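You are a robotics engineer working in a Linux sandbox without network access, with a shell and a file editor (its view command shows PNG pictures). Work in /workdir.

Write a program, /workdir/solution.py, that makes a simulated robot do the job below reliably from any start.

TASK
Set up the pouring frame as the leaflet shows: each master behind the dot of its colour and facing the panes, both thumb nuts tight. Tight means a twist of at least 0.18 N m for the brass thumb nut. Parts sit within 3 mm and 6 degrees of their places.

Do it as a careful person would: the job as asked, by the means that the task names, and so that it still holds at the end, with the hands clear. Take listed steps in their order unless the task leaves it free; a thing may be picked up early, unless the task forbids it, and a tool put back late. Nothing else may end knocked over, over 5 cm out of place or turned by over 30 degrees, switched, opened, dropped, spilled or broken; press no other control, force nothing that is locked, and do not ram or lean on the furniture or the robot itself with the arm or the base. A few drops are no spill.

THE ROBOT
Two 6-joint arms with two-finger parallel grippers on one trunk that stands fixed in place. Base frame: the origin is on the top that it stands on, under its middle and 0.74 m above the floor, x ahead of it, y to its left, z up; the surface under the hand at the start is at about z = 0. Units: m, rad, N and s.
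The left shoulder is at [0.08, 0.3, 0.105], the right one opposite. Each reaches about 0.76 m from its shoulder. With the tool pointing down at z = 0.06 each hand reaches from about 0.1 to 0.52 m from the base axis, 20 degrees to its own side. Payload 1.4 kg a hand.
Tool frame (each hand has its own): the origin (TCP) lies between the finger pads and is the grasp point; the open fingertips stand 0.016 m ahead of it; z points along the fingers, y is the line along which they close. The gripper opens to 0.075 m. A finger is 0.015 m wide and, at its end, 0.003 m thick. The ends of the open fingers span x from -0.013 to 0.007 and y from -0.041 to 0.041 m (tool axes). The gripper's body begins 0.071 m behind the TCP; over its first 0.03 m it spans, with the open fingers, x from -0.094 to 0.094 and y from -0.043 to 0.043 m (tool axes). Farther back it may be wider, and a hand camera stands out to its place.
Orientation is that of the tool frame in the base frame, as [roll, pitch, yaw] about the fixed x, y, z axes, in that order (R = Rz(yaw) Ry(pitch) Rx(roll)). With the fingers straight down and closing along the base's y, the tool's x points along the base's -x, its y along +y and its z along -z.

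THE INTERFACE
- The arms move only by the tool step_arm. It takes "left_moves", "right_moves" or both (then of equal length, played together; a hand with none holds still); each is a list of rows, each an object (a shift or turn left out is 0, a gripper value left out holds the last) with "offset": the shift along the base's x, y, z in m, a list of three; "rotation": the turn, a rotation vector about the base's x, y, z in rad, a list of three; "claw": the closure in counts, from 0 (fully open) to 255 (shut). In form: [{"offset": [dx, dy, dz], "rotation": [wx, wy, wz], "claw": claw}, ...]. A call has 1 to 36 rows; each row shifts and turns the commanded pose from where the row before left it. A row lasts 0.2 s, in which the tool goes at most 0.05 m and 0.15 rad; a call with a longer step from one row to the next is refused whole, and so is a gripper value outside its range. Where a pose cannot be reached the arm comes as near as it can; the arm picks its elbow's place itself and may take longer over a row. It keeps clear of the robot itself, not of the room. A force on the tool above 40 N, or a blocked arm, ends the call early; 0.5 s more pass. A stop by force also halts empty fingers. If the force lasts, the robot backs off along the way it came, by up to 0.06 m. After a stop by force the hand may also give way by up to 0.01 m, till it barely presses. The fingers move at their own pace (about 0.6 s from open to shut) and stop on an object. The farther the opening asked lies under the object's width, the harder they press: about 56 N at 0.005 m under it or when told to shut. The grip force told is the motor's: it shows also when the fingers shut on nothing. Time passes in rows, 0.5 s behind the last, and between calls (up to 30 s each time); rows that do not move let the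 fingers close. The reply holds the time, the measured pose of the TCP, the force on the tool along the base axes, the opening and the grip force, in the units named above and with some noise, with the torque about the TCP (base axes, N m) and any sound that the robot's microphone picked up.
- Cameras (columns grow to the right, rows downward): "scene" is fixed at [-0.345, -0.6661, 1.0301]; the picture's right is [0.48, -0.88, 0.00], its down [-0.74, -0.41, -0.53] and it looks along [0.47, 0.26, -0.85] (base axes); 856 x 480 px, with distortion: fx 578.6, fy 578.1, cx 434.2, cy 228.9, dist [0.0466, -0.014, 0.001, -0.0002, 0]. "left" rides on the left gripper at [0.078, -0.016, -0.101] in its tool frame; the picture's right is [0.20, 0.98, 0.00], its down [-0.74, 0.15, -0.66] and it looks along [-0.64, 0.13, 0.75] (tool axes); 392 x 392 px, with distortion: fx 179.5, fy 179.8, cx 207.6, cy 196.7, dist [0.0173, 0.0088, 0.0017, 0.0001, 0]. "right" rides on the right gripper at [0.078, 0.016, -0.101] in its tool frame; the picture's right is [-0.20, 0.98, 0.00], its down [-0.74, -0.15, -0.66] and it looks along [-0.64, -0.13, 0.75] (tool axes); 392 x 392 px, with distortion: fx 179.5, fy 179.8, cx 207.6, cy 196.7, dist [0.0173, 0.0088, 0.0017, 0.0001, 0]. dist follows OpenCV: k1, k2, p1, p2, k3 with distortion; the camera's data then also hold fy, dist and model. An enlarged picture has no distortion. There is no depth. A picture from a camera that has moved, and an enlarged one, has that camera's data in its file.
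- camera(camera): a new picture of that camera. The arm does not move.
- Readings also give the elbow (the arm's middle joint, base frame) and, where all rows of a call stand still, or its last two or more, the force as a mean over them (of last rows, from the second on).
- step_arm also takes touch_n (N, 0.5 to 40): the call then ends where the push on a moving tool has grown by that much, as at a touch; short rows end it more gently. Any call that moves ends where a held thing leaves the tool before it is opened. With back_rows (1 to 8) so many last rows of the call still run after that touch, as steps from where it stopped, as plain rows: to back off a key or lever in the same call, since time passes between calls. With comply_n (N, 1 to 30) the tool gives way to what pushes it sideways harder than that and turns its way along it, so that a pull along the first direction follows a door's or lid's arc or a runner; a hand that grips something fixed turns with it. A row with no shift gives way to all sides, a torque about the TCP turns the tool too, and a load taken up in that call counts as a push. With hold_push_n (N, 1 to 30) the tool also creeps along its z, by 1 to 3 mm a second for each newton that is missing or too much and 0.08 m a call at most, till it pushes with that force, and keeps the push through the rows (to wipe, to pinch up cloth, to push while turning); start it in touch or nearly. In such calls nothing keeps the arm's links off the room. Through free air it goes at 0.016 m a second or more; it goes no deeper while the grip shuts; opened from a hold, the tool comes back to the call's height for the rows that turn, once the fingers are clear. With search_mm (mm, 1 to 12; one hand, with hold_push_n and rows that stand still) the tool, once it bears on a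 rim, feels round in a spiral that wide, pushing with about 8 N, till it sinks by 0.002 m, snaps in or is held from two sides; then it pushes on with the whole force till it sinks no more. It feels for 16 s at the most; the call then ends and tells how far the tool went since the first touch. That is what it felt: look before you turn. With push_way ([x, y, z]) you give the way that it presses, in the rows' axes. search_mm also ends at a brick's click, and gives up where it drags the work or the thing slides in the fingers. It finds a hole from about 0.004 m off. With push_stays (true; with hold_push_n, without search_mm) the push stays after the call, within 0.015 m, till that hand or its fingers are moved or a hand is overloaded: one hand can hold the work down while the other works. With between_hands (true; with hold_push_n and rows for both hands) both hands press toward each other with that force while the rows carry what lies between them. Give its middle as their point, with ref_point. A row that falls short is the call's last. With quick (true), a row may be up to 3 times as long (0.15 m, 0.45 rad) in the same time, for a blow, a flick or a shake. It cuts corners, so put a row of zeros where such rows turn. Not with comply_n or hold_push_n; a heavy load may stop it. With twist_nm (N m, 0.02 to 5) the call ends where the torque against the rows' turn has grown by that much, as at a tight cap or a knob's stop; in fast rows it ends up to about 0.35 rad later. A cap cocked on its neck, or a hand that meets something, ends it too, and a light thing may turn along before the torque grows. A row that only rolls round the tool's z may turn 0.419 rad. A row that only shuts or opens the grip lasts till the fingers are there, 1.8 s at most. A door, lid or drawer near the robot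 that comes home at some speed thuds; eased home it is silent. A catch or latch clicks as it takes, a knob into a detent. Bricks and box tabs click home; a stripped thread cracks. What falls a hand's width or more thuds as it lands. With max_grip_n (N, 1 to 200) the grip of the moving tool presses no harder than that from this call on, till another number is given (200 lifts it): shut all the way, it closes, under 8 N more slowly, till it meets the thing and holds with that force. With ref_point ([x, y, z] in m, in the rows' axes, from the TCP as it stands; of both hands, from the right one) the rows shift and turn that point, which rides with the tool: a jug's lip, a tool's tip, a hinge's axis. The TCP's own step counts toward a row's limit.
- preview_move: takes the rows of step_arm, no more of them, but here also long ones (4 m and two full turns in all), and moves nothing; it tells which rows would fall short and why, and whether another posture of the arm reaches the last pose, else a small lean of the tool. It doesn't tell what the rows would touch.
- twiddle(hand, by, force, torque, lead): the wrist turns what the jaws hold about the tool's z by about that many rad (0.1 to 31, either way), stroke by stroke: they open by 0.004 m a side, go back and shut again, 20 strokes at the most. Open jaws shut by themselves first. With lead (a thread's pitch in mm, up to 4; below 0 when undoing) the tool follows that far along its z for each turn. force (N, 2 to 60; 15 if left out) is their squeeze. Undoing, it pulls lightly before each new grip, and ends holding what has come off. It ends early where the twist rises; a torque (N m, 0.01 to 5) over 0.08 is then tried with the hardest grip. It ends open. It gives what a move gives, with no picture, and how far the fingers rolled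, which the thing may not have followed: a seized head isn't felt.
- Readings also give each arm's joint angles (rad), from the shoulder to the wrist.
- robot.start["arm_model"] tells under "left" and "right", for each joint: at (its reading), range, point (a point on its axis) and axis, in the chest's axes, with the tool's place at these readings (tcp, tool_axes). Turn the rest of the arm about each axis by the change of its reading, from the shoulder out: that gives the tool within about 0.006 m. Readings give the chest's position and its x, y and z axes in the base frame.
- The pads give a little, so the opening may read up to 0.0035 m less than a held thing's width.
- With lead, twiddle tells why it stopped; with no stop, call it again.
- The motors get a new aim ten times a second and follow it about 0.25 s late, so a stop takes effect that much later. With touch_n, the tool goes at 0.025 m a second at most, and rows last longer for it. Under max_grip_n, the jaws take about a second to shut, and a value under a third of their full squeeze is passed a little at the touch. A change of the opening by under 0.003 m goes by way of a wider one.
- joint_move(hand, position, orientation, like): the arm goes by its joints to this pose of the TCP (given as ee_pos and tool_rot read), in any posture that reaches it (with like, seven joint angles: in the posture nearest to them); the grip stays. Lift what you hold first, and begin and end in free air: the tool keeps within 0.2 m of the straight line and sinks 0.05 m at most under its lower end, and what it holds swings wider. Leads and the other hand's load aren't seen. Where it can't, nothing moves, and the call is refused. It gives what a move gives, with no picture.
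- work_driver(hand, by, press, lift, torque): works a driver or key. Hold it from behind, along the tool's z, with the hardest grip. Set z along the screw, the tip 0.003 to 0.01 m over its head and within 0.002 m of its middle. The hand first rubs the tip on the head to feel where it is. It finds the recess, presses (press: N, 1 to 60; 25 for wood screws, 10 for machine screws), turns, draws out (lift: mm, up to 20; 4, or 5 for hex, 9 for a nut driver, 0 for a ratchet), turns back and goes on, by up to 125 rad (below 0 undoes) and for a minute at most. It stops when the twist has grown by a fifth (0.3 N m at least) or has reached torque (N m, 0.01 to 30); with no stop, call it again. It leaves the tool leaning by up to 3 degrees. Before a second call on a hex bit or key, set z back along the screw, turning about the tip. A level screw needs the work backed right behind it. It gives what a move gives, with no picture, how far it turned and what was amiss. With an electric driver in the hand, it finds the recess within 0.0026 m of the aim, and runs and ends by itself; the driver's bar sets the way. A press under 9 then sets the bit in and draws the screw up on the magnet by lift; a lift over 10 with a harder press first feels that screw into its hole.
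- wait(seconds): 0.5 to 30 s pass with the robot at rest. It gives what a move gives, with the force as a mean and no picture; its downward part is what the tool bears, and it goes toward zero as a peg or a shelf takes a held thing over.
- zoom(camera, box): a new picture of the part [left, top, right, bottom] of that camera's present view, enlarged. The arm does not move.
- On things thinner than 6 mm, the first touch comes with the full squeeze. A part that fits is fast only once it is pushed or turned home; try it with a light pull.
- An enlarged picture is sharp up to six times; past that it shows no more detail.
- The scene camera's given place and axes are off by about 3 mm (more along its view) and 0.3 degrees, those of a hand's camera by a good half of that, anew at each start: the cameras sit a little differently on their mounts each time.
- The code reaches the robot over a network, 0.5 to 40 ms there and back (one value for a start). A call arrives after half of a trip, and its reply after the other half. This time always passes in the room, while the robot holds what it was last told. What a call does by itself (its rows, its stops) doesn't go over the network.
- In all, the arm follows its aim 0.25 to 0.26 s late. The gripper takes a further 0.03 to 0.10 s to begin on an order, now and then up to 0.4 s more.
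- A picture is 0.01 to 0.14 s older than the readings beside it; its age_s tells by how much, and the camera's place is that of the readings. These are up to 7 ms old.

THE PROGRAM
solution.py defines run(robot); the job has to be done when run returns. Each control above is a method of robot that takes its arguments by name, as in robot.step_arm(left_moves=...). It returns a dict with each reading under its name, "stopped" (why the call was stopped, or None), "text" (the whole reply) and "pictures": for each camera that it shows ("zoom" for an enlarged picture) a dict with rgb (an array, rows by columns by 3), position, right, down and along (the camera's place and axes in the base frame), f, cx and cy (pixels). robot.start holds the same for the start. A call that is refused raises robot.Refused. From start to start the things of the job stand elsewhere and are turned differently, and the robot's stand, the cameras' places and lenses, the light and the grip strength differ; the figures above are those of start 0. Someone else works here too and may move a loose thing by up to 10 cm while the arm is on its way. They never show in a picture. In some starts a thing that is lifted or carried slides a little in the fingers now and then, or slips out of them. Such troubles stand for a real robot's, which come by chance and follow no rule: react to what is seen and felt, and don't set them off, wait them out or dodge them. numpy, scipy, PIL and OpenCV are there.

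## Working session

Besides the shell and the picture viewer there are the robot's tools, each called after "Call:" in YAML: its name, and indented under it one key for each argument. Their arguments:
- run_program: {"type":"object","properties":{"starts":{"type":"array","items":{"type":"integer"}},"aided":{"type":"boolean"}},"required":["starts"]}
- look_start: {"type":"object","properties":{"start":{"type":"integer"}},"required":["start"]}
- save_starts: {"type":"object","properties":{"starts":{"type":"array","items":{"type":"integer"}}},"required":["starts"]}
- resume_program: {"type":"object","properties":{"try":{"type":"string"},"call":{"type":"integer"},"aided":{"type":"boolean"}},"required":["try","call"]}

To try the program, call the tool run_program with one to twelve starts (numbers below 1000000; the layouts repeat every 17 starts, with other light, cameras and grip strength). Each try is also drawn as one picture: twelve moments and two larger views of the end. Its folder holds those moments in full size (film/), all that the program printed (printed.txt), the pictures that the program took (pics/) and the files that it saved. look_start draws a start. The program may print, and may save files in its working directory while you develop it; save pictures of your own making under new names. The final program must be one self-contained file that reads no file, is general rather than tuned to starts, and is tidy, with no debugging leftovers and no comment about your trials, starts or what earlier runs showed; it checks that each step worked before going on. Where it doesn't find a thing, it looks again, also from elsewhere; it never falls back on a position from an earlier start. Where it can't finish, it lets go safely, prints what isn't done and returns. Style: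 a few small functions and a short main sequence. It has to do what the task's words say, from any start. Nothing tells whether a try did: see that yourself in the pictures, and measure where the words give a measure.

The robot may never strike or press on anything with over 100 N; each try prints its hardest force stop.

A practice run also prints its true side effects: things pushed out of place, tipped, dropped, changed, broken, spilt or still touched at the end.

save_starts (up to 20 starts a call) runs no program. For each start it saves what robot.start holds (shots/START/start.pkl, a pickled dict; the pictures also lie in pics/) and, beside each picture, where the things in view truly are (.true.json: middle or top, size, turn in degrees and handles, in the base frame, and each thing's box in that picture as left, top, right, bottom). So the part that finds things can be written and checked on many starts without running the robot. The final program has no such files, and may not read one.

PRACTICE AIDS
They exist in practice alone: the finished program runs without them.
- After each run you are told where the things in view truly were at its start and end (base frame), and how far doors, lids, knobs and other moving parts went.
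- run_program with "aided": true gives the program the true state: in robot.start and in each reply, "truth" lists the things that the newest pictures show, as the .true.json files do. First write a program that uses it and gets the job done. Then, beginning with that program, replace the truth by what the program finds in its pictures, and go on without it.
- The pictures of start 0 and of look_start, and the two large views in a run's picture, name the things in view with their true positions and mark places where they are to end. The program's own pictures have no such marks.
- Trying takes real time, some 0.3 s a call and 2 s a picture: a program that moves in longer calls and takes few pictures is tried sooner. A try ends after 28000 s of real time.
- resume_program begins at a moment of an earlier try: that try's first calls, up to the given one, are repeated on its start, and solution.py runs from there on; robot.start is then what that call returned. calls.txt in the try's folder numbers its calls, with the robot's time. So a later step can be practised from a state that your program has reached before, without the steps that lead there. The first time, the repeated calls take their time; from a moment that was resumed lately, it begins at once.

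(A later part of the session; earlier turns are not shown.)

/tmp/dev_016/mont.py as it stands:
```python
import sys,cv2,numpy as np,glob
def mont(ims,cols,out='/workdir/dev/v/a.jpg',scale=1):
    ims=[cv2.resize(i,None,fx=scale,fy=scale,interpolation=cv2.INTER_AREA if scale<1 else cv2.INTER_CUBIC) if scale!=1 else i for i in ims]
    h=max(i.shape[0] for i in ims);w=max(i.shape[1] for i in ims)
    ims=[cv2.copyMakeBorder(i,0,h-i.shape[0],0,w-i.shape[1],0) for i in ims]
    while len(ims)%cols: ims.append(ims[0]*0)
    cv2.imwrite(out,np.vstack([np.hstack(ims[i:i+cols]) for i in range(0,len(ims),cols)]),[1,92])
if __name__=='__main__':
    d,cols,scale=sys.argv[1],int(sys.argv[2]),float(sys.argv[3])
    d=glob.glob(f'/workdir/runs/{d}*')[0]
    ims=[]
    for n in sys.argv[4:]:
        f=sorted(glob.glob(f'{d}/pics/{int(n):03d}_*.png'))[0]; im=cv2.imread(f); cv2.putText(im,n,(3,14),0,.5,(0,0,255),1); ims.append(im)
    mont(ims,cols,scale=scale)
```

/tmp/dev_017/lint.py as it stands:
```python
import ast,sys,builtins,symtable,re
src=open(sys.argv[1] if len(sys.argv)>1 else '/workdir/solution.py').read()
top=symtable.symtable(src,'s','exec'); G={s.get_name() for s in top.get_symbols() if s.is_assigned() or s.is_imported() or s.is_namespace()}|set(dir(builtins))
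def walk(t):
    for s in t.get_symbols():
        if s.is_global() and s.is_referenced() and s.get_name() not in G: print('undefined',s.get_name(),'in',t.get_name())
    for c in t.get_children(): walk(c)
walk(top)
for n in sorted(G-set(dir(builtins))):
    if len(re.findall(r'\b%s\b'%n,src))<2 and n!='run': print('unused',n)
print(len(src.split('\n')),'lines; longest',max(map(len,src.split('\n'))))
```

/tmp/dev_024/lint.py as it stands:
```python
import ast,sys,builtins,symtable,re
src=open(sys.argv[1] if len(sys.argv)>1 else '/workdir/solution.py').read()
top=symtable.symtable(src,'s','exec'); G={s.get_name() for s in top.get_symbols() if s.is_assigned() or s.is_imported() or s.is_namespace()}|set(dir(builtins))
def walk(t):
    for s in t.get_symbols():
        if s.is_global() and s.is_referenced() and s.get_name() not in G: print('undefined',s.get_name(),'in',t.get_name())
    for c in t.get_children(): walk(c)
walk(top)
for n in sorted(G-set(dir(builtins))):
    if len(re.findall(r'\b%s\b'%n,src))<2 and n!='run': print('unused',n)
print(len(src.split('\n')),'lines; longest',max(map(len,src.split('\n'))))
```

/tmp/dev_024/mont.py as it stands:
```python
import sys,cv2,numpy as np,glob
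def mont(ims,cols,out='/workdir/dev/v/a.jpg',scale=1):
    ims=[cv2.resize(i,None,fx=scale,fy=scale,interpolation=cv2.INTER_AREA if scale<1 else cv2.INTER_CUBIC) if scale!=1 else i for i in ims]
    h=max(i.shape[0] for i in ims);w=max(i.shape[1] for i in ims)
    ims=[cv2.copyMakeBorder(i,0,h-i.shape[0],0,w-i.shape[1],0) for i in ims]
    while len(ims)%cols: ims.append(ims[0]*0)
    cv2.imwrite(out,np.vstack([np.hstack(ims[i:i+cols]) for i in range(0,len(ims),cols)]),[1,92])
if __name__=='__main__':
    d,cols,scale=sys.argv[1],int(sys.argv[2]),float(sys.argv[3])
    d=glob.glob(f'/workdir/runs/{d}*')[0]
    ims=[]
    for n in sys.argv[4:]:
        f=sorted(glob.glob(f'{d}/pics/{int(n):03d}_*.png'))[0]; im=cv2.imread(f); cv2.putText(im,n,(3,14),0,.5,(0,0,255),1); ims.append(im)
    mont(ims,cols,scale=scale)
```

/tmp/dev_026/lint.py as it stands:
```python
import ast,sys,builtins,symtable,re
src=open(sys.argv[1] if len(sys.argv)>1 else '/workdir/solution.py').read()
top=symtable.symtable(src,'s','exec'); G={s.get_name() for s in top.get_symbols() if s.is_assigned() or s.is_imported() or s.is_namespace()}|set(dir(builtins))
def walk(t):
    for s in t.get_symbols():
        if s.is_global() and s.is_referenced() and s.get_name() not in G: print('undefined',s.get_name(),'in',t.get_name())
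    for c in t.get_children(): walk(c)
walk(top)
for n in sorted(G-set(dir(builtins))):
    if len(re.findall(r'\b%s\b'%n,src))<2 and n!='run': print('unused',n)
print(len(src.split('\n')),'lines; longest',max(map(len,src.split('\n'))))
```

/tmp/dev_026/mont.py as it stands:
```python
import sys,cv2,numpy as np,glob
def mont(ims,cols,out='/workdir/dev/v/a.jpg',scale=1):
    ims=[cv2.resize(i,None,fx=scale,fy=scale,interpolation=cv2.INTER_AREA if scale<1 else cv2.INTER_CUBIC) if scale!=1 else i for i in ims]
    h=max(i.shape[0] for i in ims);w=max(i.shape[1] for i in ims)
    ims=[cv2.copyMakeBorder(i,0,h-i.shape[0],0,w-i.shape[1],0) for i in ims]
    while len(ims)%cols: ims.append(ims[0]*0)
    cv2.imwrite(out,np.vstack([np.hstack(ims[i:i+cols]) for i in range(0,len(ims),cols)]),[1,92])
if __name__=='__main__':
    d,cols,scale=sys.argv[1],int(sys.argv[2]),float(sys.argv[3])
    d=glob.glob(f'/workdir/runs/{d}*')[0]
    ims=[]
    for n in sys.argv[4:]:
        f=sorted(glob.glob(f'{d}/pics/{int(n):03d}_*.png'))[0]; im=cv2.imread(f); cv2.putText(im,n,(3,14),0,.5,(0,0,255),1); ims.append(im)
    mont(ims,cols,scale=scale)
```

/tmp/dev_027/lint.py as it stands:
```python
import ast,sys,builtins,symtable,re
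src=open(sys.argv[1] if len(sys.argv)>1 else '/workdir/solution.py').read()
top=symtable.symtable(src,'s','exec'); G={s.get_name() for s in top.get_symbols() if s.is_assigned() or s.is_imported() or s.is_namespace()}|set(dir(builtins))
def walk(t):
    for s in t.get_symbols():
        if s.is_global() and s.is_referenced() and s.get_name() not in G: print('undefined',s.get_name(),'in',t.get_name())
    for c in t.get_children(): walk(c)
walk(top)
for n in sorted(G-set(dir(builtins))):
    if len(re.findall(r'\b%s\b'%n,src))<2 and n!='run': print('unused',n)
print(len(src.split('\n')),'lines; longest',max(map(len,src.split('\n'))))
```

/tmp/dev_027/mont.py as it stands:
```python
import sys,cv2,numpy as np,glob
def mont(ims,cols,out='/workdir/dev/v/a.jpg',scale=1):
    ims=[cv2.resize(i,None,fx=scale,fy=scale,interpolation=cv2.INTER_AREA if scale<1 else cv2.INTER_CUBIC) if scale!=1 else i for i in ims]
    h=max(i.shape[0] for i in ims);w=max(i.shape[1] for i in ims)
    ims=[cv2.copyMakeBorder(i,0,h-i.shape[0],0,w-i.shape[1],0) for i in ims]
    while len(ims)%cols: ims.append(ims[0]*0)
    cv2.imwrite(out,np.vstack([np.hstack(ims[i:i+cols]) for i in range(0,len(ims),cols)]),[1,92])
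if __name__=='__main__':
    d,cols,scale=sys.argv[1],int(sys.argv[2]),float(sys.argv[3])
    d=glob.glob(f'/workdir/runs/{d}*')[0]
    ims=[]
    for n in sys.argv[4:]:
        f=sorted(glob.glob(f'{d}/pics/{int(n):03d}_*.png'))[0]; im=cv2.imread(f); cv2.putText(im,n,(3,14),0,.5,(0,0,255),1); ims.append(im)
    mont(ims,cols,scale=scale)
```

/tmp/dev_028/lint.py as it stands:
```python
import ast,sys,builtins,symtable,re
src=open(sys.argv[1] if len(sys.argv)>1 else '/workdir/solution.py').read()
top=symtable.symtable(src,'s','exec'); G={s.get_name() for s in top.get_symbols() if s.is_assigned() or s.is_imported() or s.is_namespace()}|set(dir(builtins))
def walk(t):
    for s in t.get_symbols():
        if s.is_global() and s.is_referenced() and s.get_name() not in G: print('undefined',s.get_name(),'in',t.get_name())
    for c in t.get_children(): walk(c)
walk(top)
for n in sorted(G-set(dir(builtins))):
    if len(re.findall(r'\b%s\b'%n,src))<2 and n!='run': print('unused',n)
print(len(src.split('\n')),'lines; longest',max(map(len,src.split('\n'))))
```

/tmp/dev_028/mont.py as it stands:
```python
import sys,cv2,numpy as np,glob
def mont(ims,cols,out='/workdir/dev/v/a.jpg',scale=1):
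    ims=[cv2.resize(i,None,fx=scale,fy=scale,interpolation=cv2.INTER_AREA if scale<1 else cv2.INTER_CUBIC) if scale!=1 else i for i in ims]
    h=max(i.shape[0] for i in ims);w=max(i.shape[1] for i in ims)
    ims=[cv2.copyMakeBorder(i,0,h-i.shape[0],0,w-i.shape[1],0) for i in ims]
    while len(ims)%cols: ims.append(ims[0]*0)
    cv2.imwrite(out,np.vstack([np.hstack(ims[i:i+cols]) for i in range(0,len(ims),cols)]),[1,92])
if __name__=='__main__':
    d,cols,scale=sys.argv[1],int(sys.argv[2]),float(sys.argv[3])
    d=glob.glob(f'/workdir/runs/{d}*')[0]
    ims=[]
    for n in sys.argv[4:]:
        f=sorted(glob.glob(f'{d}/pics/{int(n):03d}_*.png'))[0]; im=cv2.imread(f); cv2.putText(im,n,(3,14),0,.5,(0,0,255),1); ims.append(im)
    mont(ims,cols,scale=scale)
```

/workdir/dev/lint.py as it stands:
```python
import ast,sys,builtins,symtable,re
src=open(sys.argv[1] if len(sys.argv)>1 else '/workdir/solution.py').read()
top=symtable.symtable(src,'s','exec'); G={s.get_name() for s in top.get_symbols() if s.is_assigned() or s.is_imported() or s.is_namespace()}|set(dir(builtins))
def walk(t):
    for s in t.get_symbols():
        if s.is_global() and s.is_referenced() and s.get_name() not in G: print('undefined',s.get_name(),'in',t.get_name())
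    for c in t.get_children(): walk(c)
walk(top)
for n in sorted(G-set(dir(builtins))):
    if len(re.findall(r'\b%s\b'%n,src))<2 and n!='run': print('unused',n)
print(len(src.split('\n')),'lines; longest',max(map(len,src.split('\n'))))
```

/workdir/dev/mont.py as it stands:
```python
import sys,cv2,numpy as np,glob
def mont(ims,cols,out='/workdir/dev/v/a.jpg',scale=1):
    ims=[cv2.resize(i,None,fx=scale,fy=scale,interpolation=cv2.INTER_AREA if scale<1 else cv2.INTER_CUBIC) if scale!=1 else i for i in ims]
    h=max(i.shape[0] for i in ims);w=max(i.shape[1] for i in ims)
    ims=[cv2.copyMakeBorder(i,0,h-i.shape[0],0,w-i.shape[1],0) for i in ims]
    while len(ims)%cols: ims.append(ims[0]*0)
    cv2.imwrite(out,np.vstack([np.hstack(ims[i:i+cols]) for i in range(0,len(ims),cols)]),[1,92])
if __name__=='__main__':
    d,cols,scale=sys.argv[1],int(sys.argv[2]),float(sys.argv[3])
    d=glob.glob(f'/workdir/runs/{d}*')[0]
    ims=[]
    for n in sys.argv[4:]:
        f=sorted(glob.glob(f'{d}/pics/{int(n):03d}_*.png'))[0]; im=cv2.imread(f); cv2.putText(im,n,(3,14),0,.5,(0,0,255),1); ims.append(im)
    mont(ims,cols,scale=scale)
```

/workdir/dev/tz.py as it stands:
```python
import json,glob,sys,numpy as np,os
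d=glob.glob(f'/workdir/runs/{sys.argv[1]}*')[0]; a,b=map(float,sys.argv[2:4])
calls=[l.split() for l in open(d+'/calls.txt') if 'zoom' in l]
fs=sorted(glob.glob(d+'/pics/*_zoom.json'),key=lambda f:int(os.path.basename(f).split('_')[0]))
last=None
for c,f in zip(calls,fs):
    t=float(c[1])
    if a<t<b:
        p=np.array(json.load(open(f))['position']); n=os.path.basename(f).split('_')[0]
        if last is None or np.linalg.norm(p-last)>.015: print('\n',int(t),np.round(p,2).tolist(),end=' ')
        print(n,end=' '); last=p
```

View /workdir/dev/v/a.jpg

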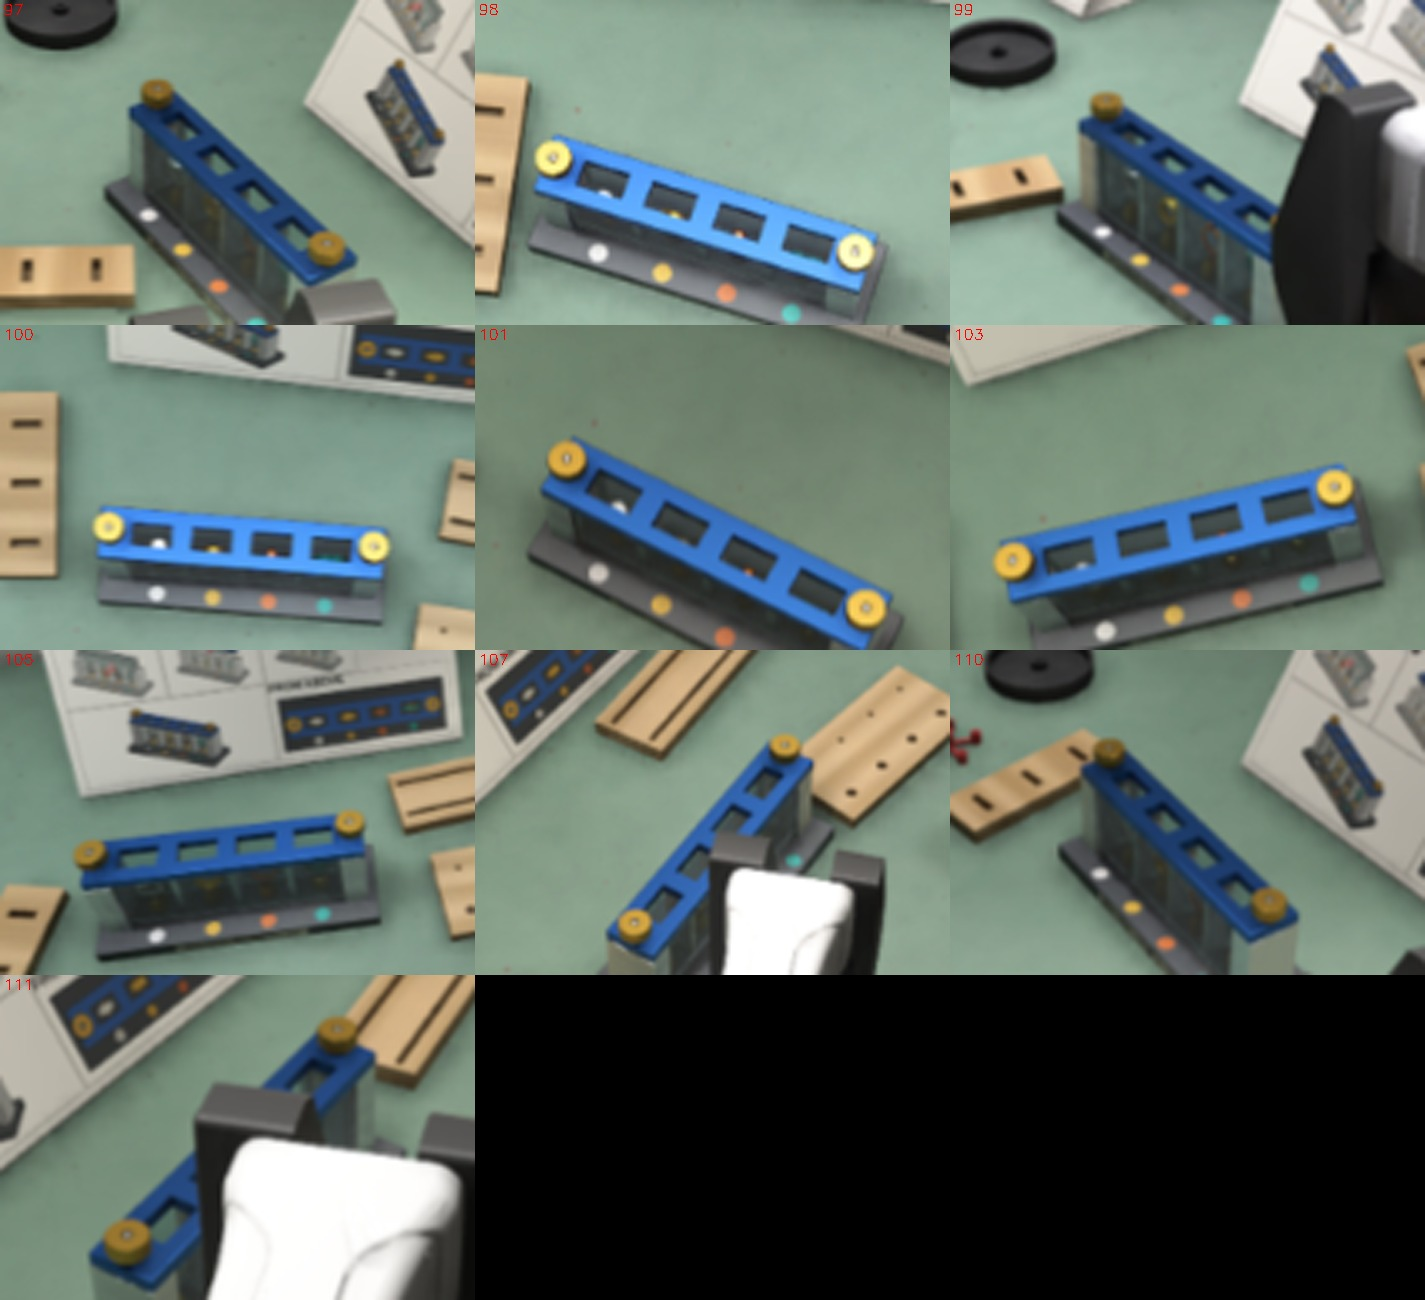

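```bash
cd /workdir; cmp solution.py /tmp/solution_029.py && echo same; echo 99; python3 dev/tz.py 029_start99 1350 2000 | cut -c1-200; echo; echo 100; python3 dev/tz.py 029_start100 900 2400 | awk '$2+0>=0 {print}' | grep -E '\[0\.(2[5-9]|3|4)' | cut -c1-70; echo 107; python3 dev/tz.py 029_start107 1100 1500 | cut -c1-70
```

```text
same
99

 1350 [0.3, -0.05, 0.23] 1119 1120 
 1356 [0.3, -0.05, 0.21] 1128 1129 1142 1143 
 1391 [0.1, -0.12, 0.14] 1149 
 1394 [0.1, -0.12, 0.11] 1154 1164 
 1407 [0.22, 0.27, 0.23] 1166 1167 
 1409 [0.22, 0.27, 0.21] 1170 1171 1179 1180 
 1422 [0.27, -0.01, 0.25] 1183 
 1424 [0.27, -0.01, 0.23] 1186 
 1443 [0.28, -0.01, 0.21] 1192 1198 1208 1215 1225 1231 1238 1244 1253 1259 1266 1272 1278 1286 1296 
 1698 [0.35, 0.19, 0.24] 1301 
 1700 [0.35, 0.19, 0.23] 1305 
 1721 [0.35, 0.19, 0.21] 1314 1322 1330 1339 1347 1356 1364 1372 1380 1388 1399 1408 1414 1420 

100
 910 [0.35, -0.12, 0.18] 780 781 
 915 [0.43, -0.42, 0.19] 784 
 920 [0.43, -0.42, 0.16] 791 
 926 [0.43, -0.41, 0.18] 799 
 930 [0.38, -0.12, 0.25] 801 
 964 [0.38, -0.12, 0.25] 817 818 
 967 [0.38, -0.12, 0.23] 823 824 
 1028 [0.38, -0.12, 0.25] 851 
 1067 [0.38, -0.12, 0.25] 867 868 
 1074 [0.37, -0.11, 0.23] 879 880 
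 1109 [0.37, -0.11, 0.25] 899 
 1140 [0.37, -0.11, 0.25] 915 916 
 1147 [0.37, -0.11, 0.23] 925 926 
 1177 [0.37, -0.11, 0.25] 938 
 1209 [0.37, -0.11, 0.25] 954 955 
 1212 [0.37, -0.1, 0.23] 959 960 
 1222 [0.37, -0.1, 0.24] 969 
 1265 [0.37, -0.1, 0.24] 985 986 
 1271 [0.37, -0.1, 0.23] 995 996 
 1290 [0.37, -0.1, 0.24] 1010 
 1327 [0.37, -0.1, 0.24] 1026 1027 
 1336 [0.38, -0.11, 0.23] 1038 1039 1054 
 1398 [0.38, -0.11, 0.24] 1069 1070 
 1405 [0.38, -0.11, 0.23] 1080 1081 
 1440 [0.38, -0.11, 0.24] 1102 
 1478 [0.38, -0.11, 0.24] 1118 1119 
 1484 [0.38, -0.1, 0.22] 1127 1128 1150 
 1558 [0.37, -0.1, 0.24] 1166 1167 
 1565 [0.38, -0.11, 0.23] 1178 1179 
 1599 [0.37, -0.11, 0.24] 1198 
 1629 [0.37, -0.11, 0.24] 1213 1214 
 1633 [0.37, -0.09, 0.22] 1220 1221 
 1646 [0.44, -0.39, 0.18] 1231 
 1665 [0.25, -0.14, 0.33] 1244 1245 
 1675 [0.44, -0.39, 0.18] 1248 1249 
 1683 [0.44, -0.4, 0.16] 1260 1261 1274 
 1721 [0.44, -0.4, 0.15] 1290 1291 1302 1303 1316 
 1757 [0.25, -0.14, 0.33] 1329 1330 
 1768 [0.44, -0.4, 0.16] 1333 1334 1345 1346 1363 
 1832 [0.45, -0.39, 0.15] 1379 1380 1392 1393 1406 
 1879 [0.45, -0.39, 0.16] 1422 1423 1434 1435 1452 
 1942 [0.44, -0.38, 0.15] 1469 1470 1481 1482 1495 
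 1987 [0.45, -0.38, 0.15] 1511 1512 1523 1524 1537 
 2034 [0.44, -0.39, 0.16] 1553 1554 1565 1566 1584 
 2099 [0.45, -0.38, 0.15] 1600 1601 
 2107 [0.45, -0.4, 0.17] 1612 1613 
 2134 [0.46, -0.25, 0.17] 1632 
 2139 [0.46, -0.26, 0.15] 1640 
 2145 [0.46, -0.26, 0.17] 1648 
 2157 [0.37, -0.07, 0.23] 1652 
 2183 [0.37, -0.07, 0.23] 1665 1666 1676 1677 
 2210 [0.38, -0.07, 0.17] 1696 1697 
 2248 [0.33, 0.09, 0.22] 1719 1720 
 2255 [0.33, 0.09, 0.21] 1731 1732 1750 1751 
 2310 [0.36, -0.07, 0.27] 1776 1777 
 2312 [0.36, -0.07, 0.26] 1780 1781 1790 1791 1797 1798 1815 1816 1820
107

 1100 [0.3, -0.04, 0.23] 846 847 
 1122 [0.3, -0.04, 0.18] 865 866 
 1126 [0.49, -0.26, 0.2] 869 
 1132 [0.49, -0.26, 0.16] 877 
 1137 [0.49, -0.26, 0.18] 883 
 1141 [0.27, -0.04, 0.27] 885 
 1151 [0.06, 0.18, 0.31] 888 889 
 1161 [0.27, -0.04, 0.27] 892 893 
 1168 [0.27, -0.04, 0.24] 902 903 
 1186 [0.27, -0.04, 0.19] 920 921 
 1210 [0.47, 0.35, 0.14] 927 
 1215 [0.47, 0.34, 0.11] 935 943 
 1226 [0.28, 0.16, 0.25] 945 946 
 1227 [0.28, 0.15, 0.23] 948 949 969 970 
 1266 [0.3, -0.26, 0.11] 975 
 1268 [0.3, -0.27, 0.08] 979 986 
 1283 [0.28, 0.03, 0.22] 989 990 
 1289 [0.28, 0.04, 0.19] 998 999 1015 1016 
 1311 [0.13, -0.17, 0.24] 1019 
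 1315 [0.12, -0.17, 0.15] 1024 
 1334 [0.26, -0.27, 0.29] 1034 1035 
 1342 [0.13, -0.22, 0.21] 1038 
 1346 [0.13, -0.21, 0.17] 1044 1051 
 1363 [0.3, -0.04, 0.29] 1054 1055 
 1367 [0.3, -0.04, 0.26] 1062 1063 1080 1081 
 1394 [0.36, -0.13, 0.25] 1085 
 1396 [0.36, -0.13, 0.23] 1089 
 1417 [0.35, -0.13, 0.21] 1098 1106 1115 1123 1131 
```

```bash
cd /workdir; python3 - <<'E'
import sys,cv2,glob; sys.path.insert(0,'dev')
from mont import mont
ims=[]
for s,ns in ((99,(1296,1420)),(107,(1019,1024,1035)),(105,(92,320,424)),(100,(801,805,808,824,855,858,1245,1330))):
    for n in ns:
        fs=[f for k in (0,1,-1,2) for f in glob.glob(f'runs/029_start{s}/pics/{n+k:03d}_zoom.png')]
        im=cv2.imread(fs[0]); cv2.putText(im,f'{s}:{fs[0].split("/")[-1][:-9]}',(3,14),0,.5,(0,0,255),1); ims.append(im)
mont(ims,4)
E
```

```text
(no output)
```

View /workdir/dev/v/a.jpg

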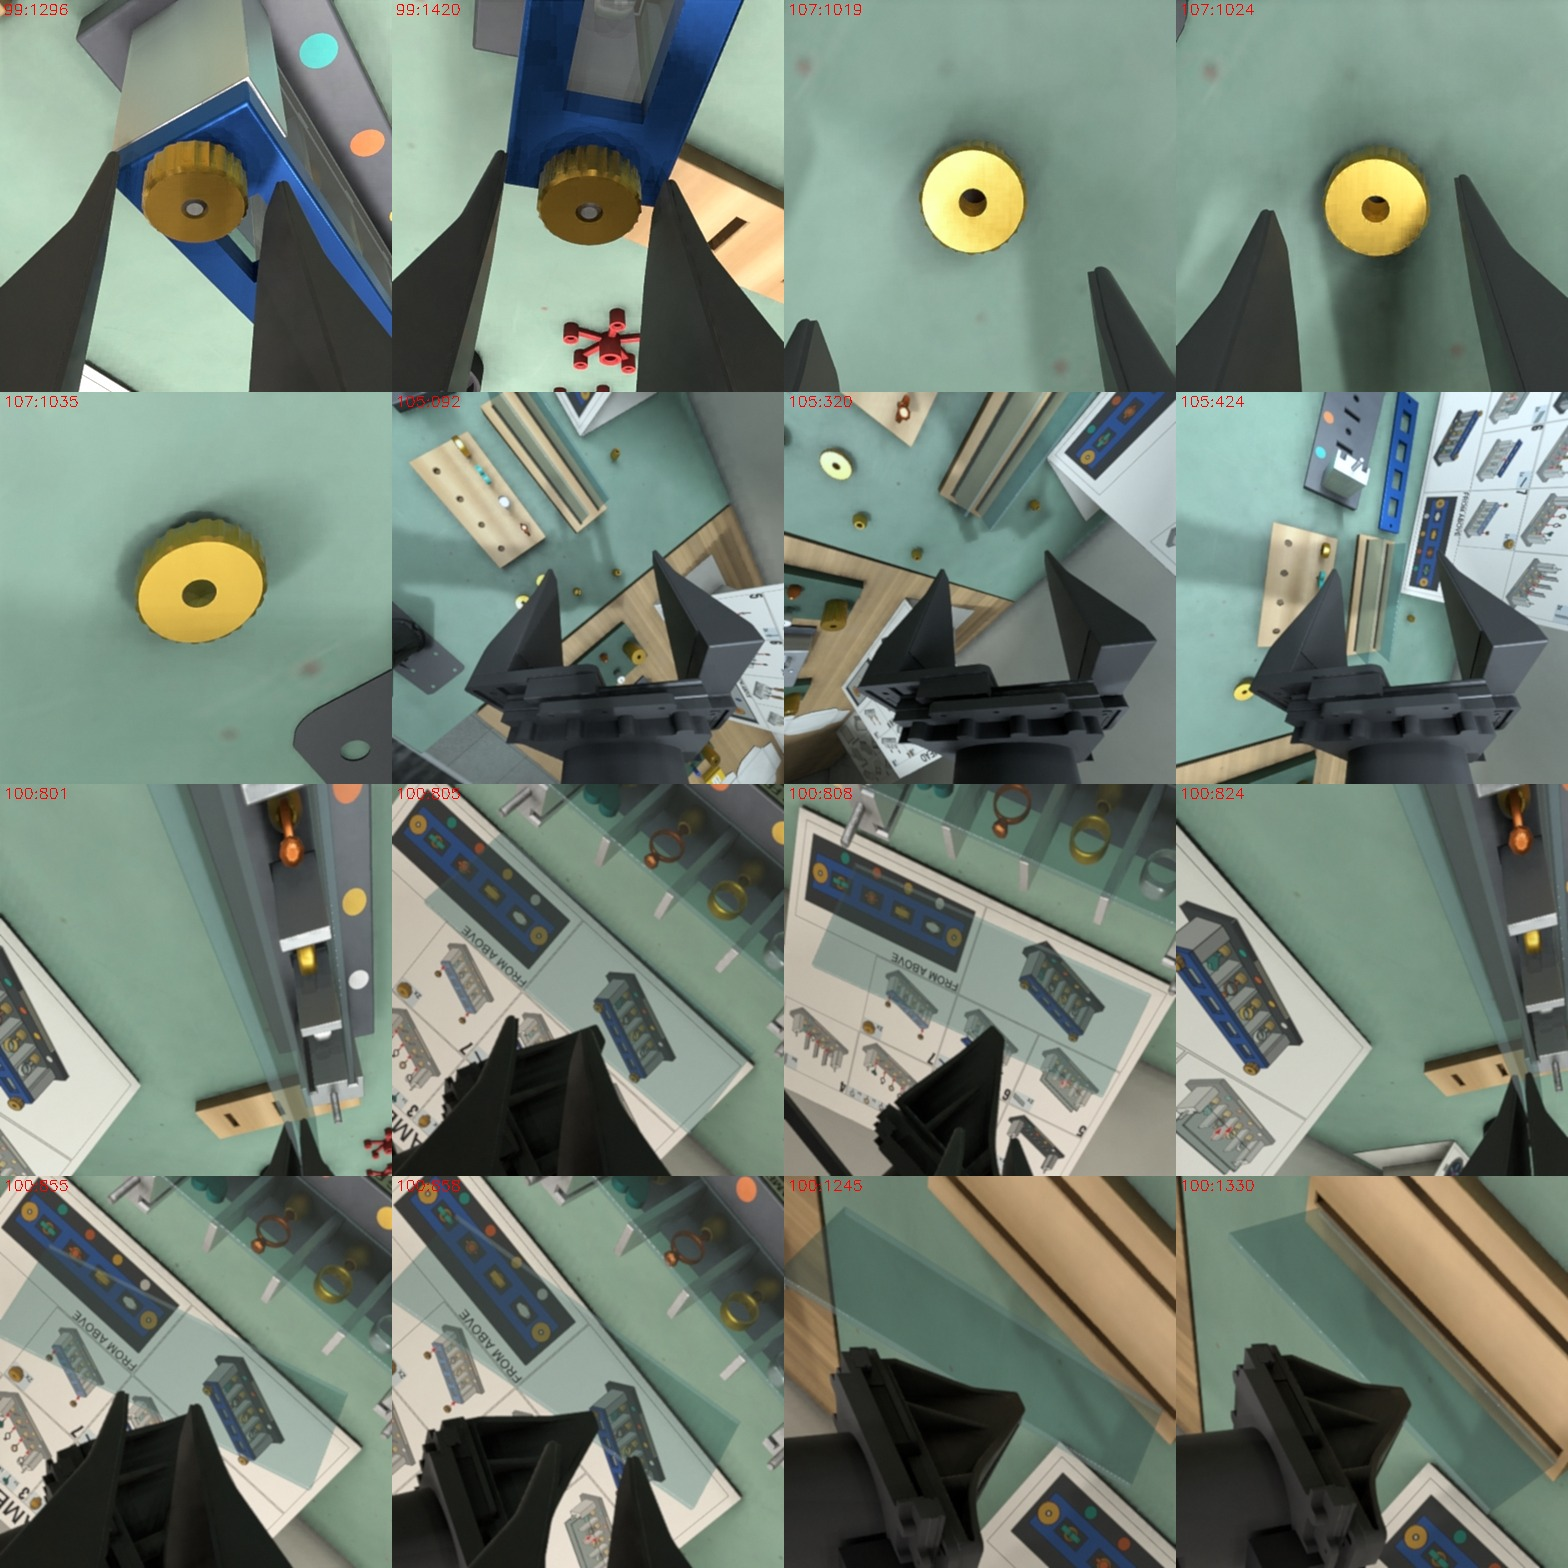

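```bash
cd /workdir; cmp solution.py /tmp/solution_029.py && echo "same as tested"; python3 dev/lint.py; grep -n -E "^(import|from) " solution.py; grep -n -i -E "open\(|pickle|imwrite|imread|truth|debug|trial [0-9]|start [0-9]|todo" solution.py; grep -n "print(" solution.py
```

```text
same as tested
1935 lines; longest 144
2:import collections
3:import contextlib
4:import copy
5:import itertools
7:import cv2
8:import numpy as np
9:from numpy.linalg import inv, norm
10:from scipy.optimize import least_squares, linear_sum_assignment
11:from scipy.spatial import ConvexHull
12:from scipy.spatial.transform import Rotation
1889:            print("Trying again, as %s." % trouble)
1917:            print("The hands could not be cleared as planned, as %s." % trouble)
1930:        print("The pouring frame is set up.")
1933:        print("Stopped, as %s. Not done: %s." % (trouble, ", ".join(lacking + ["tightening the nuts"])))
```

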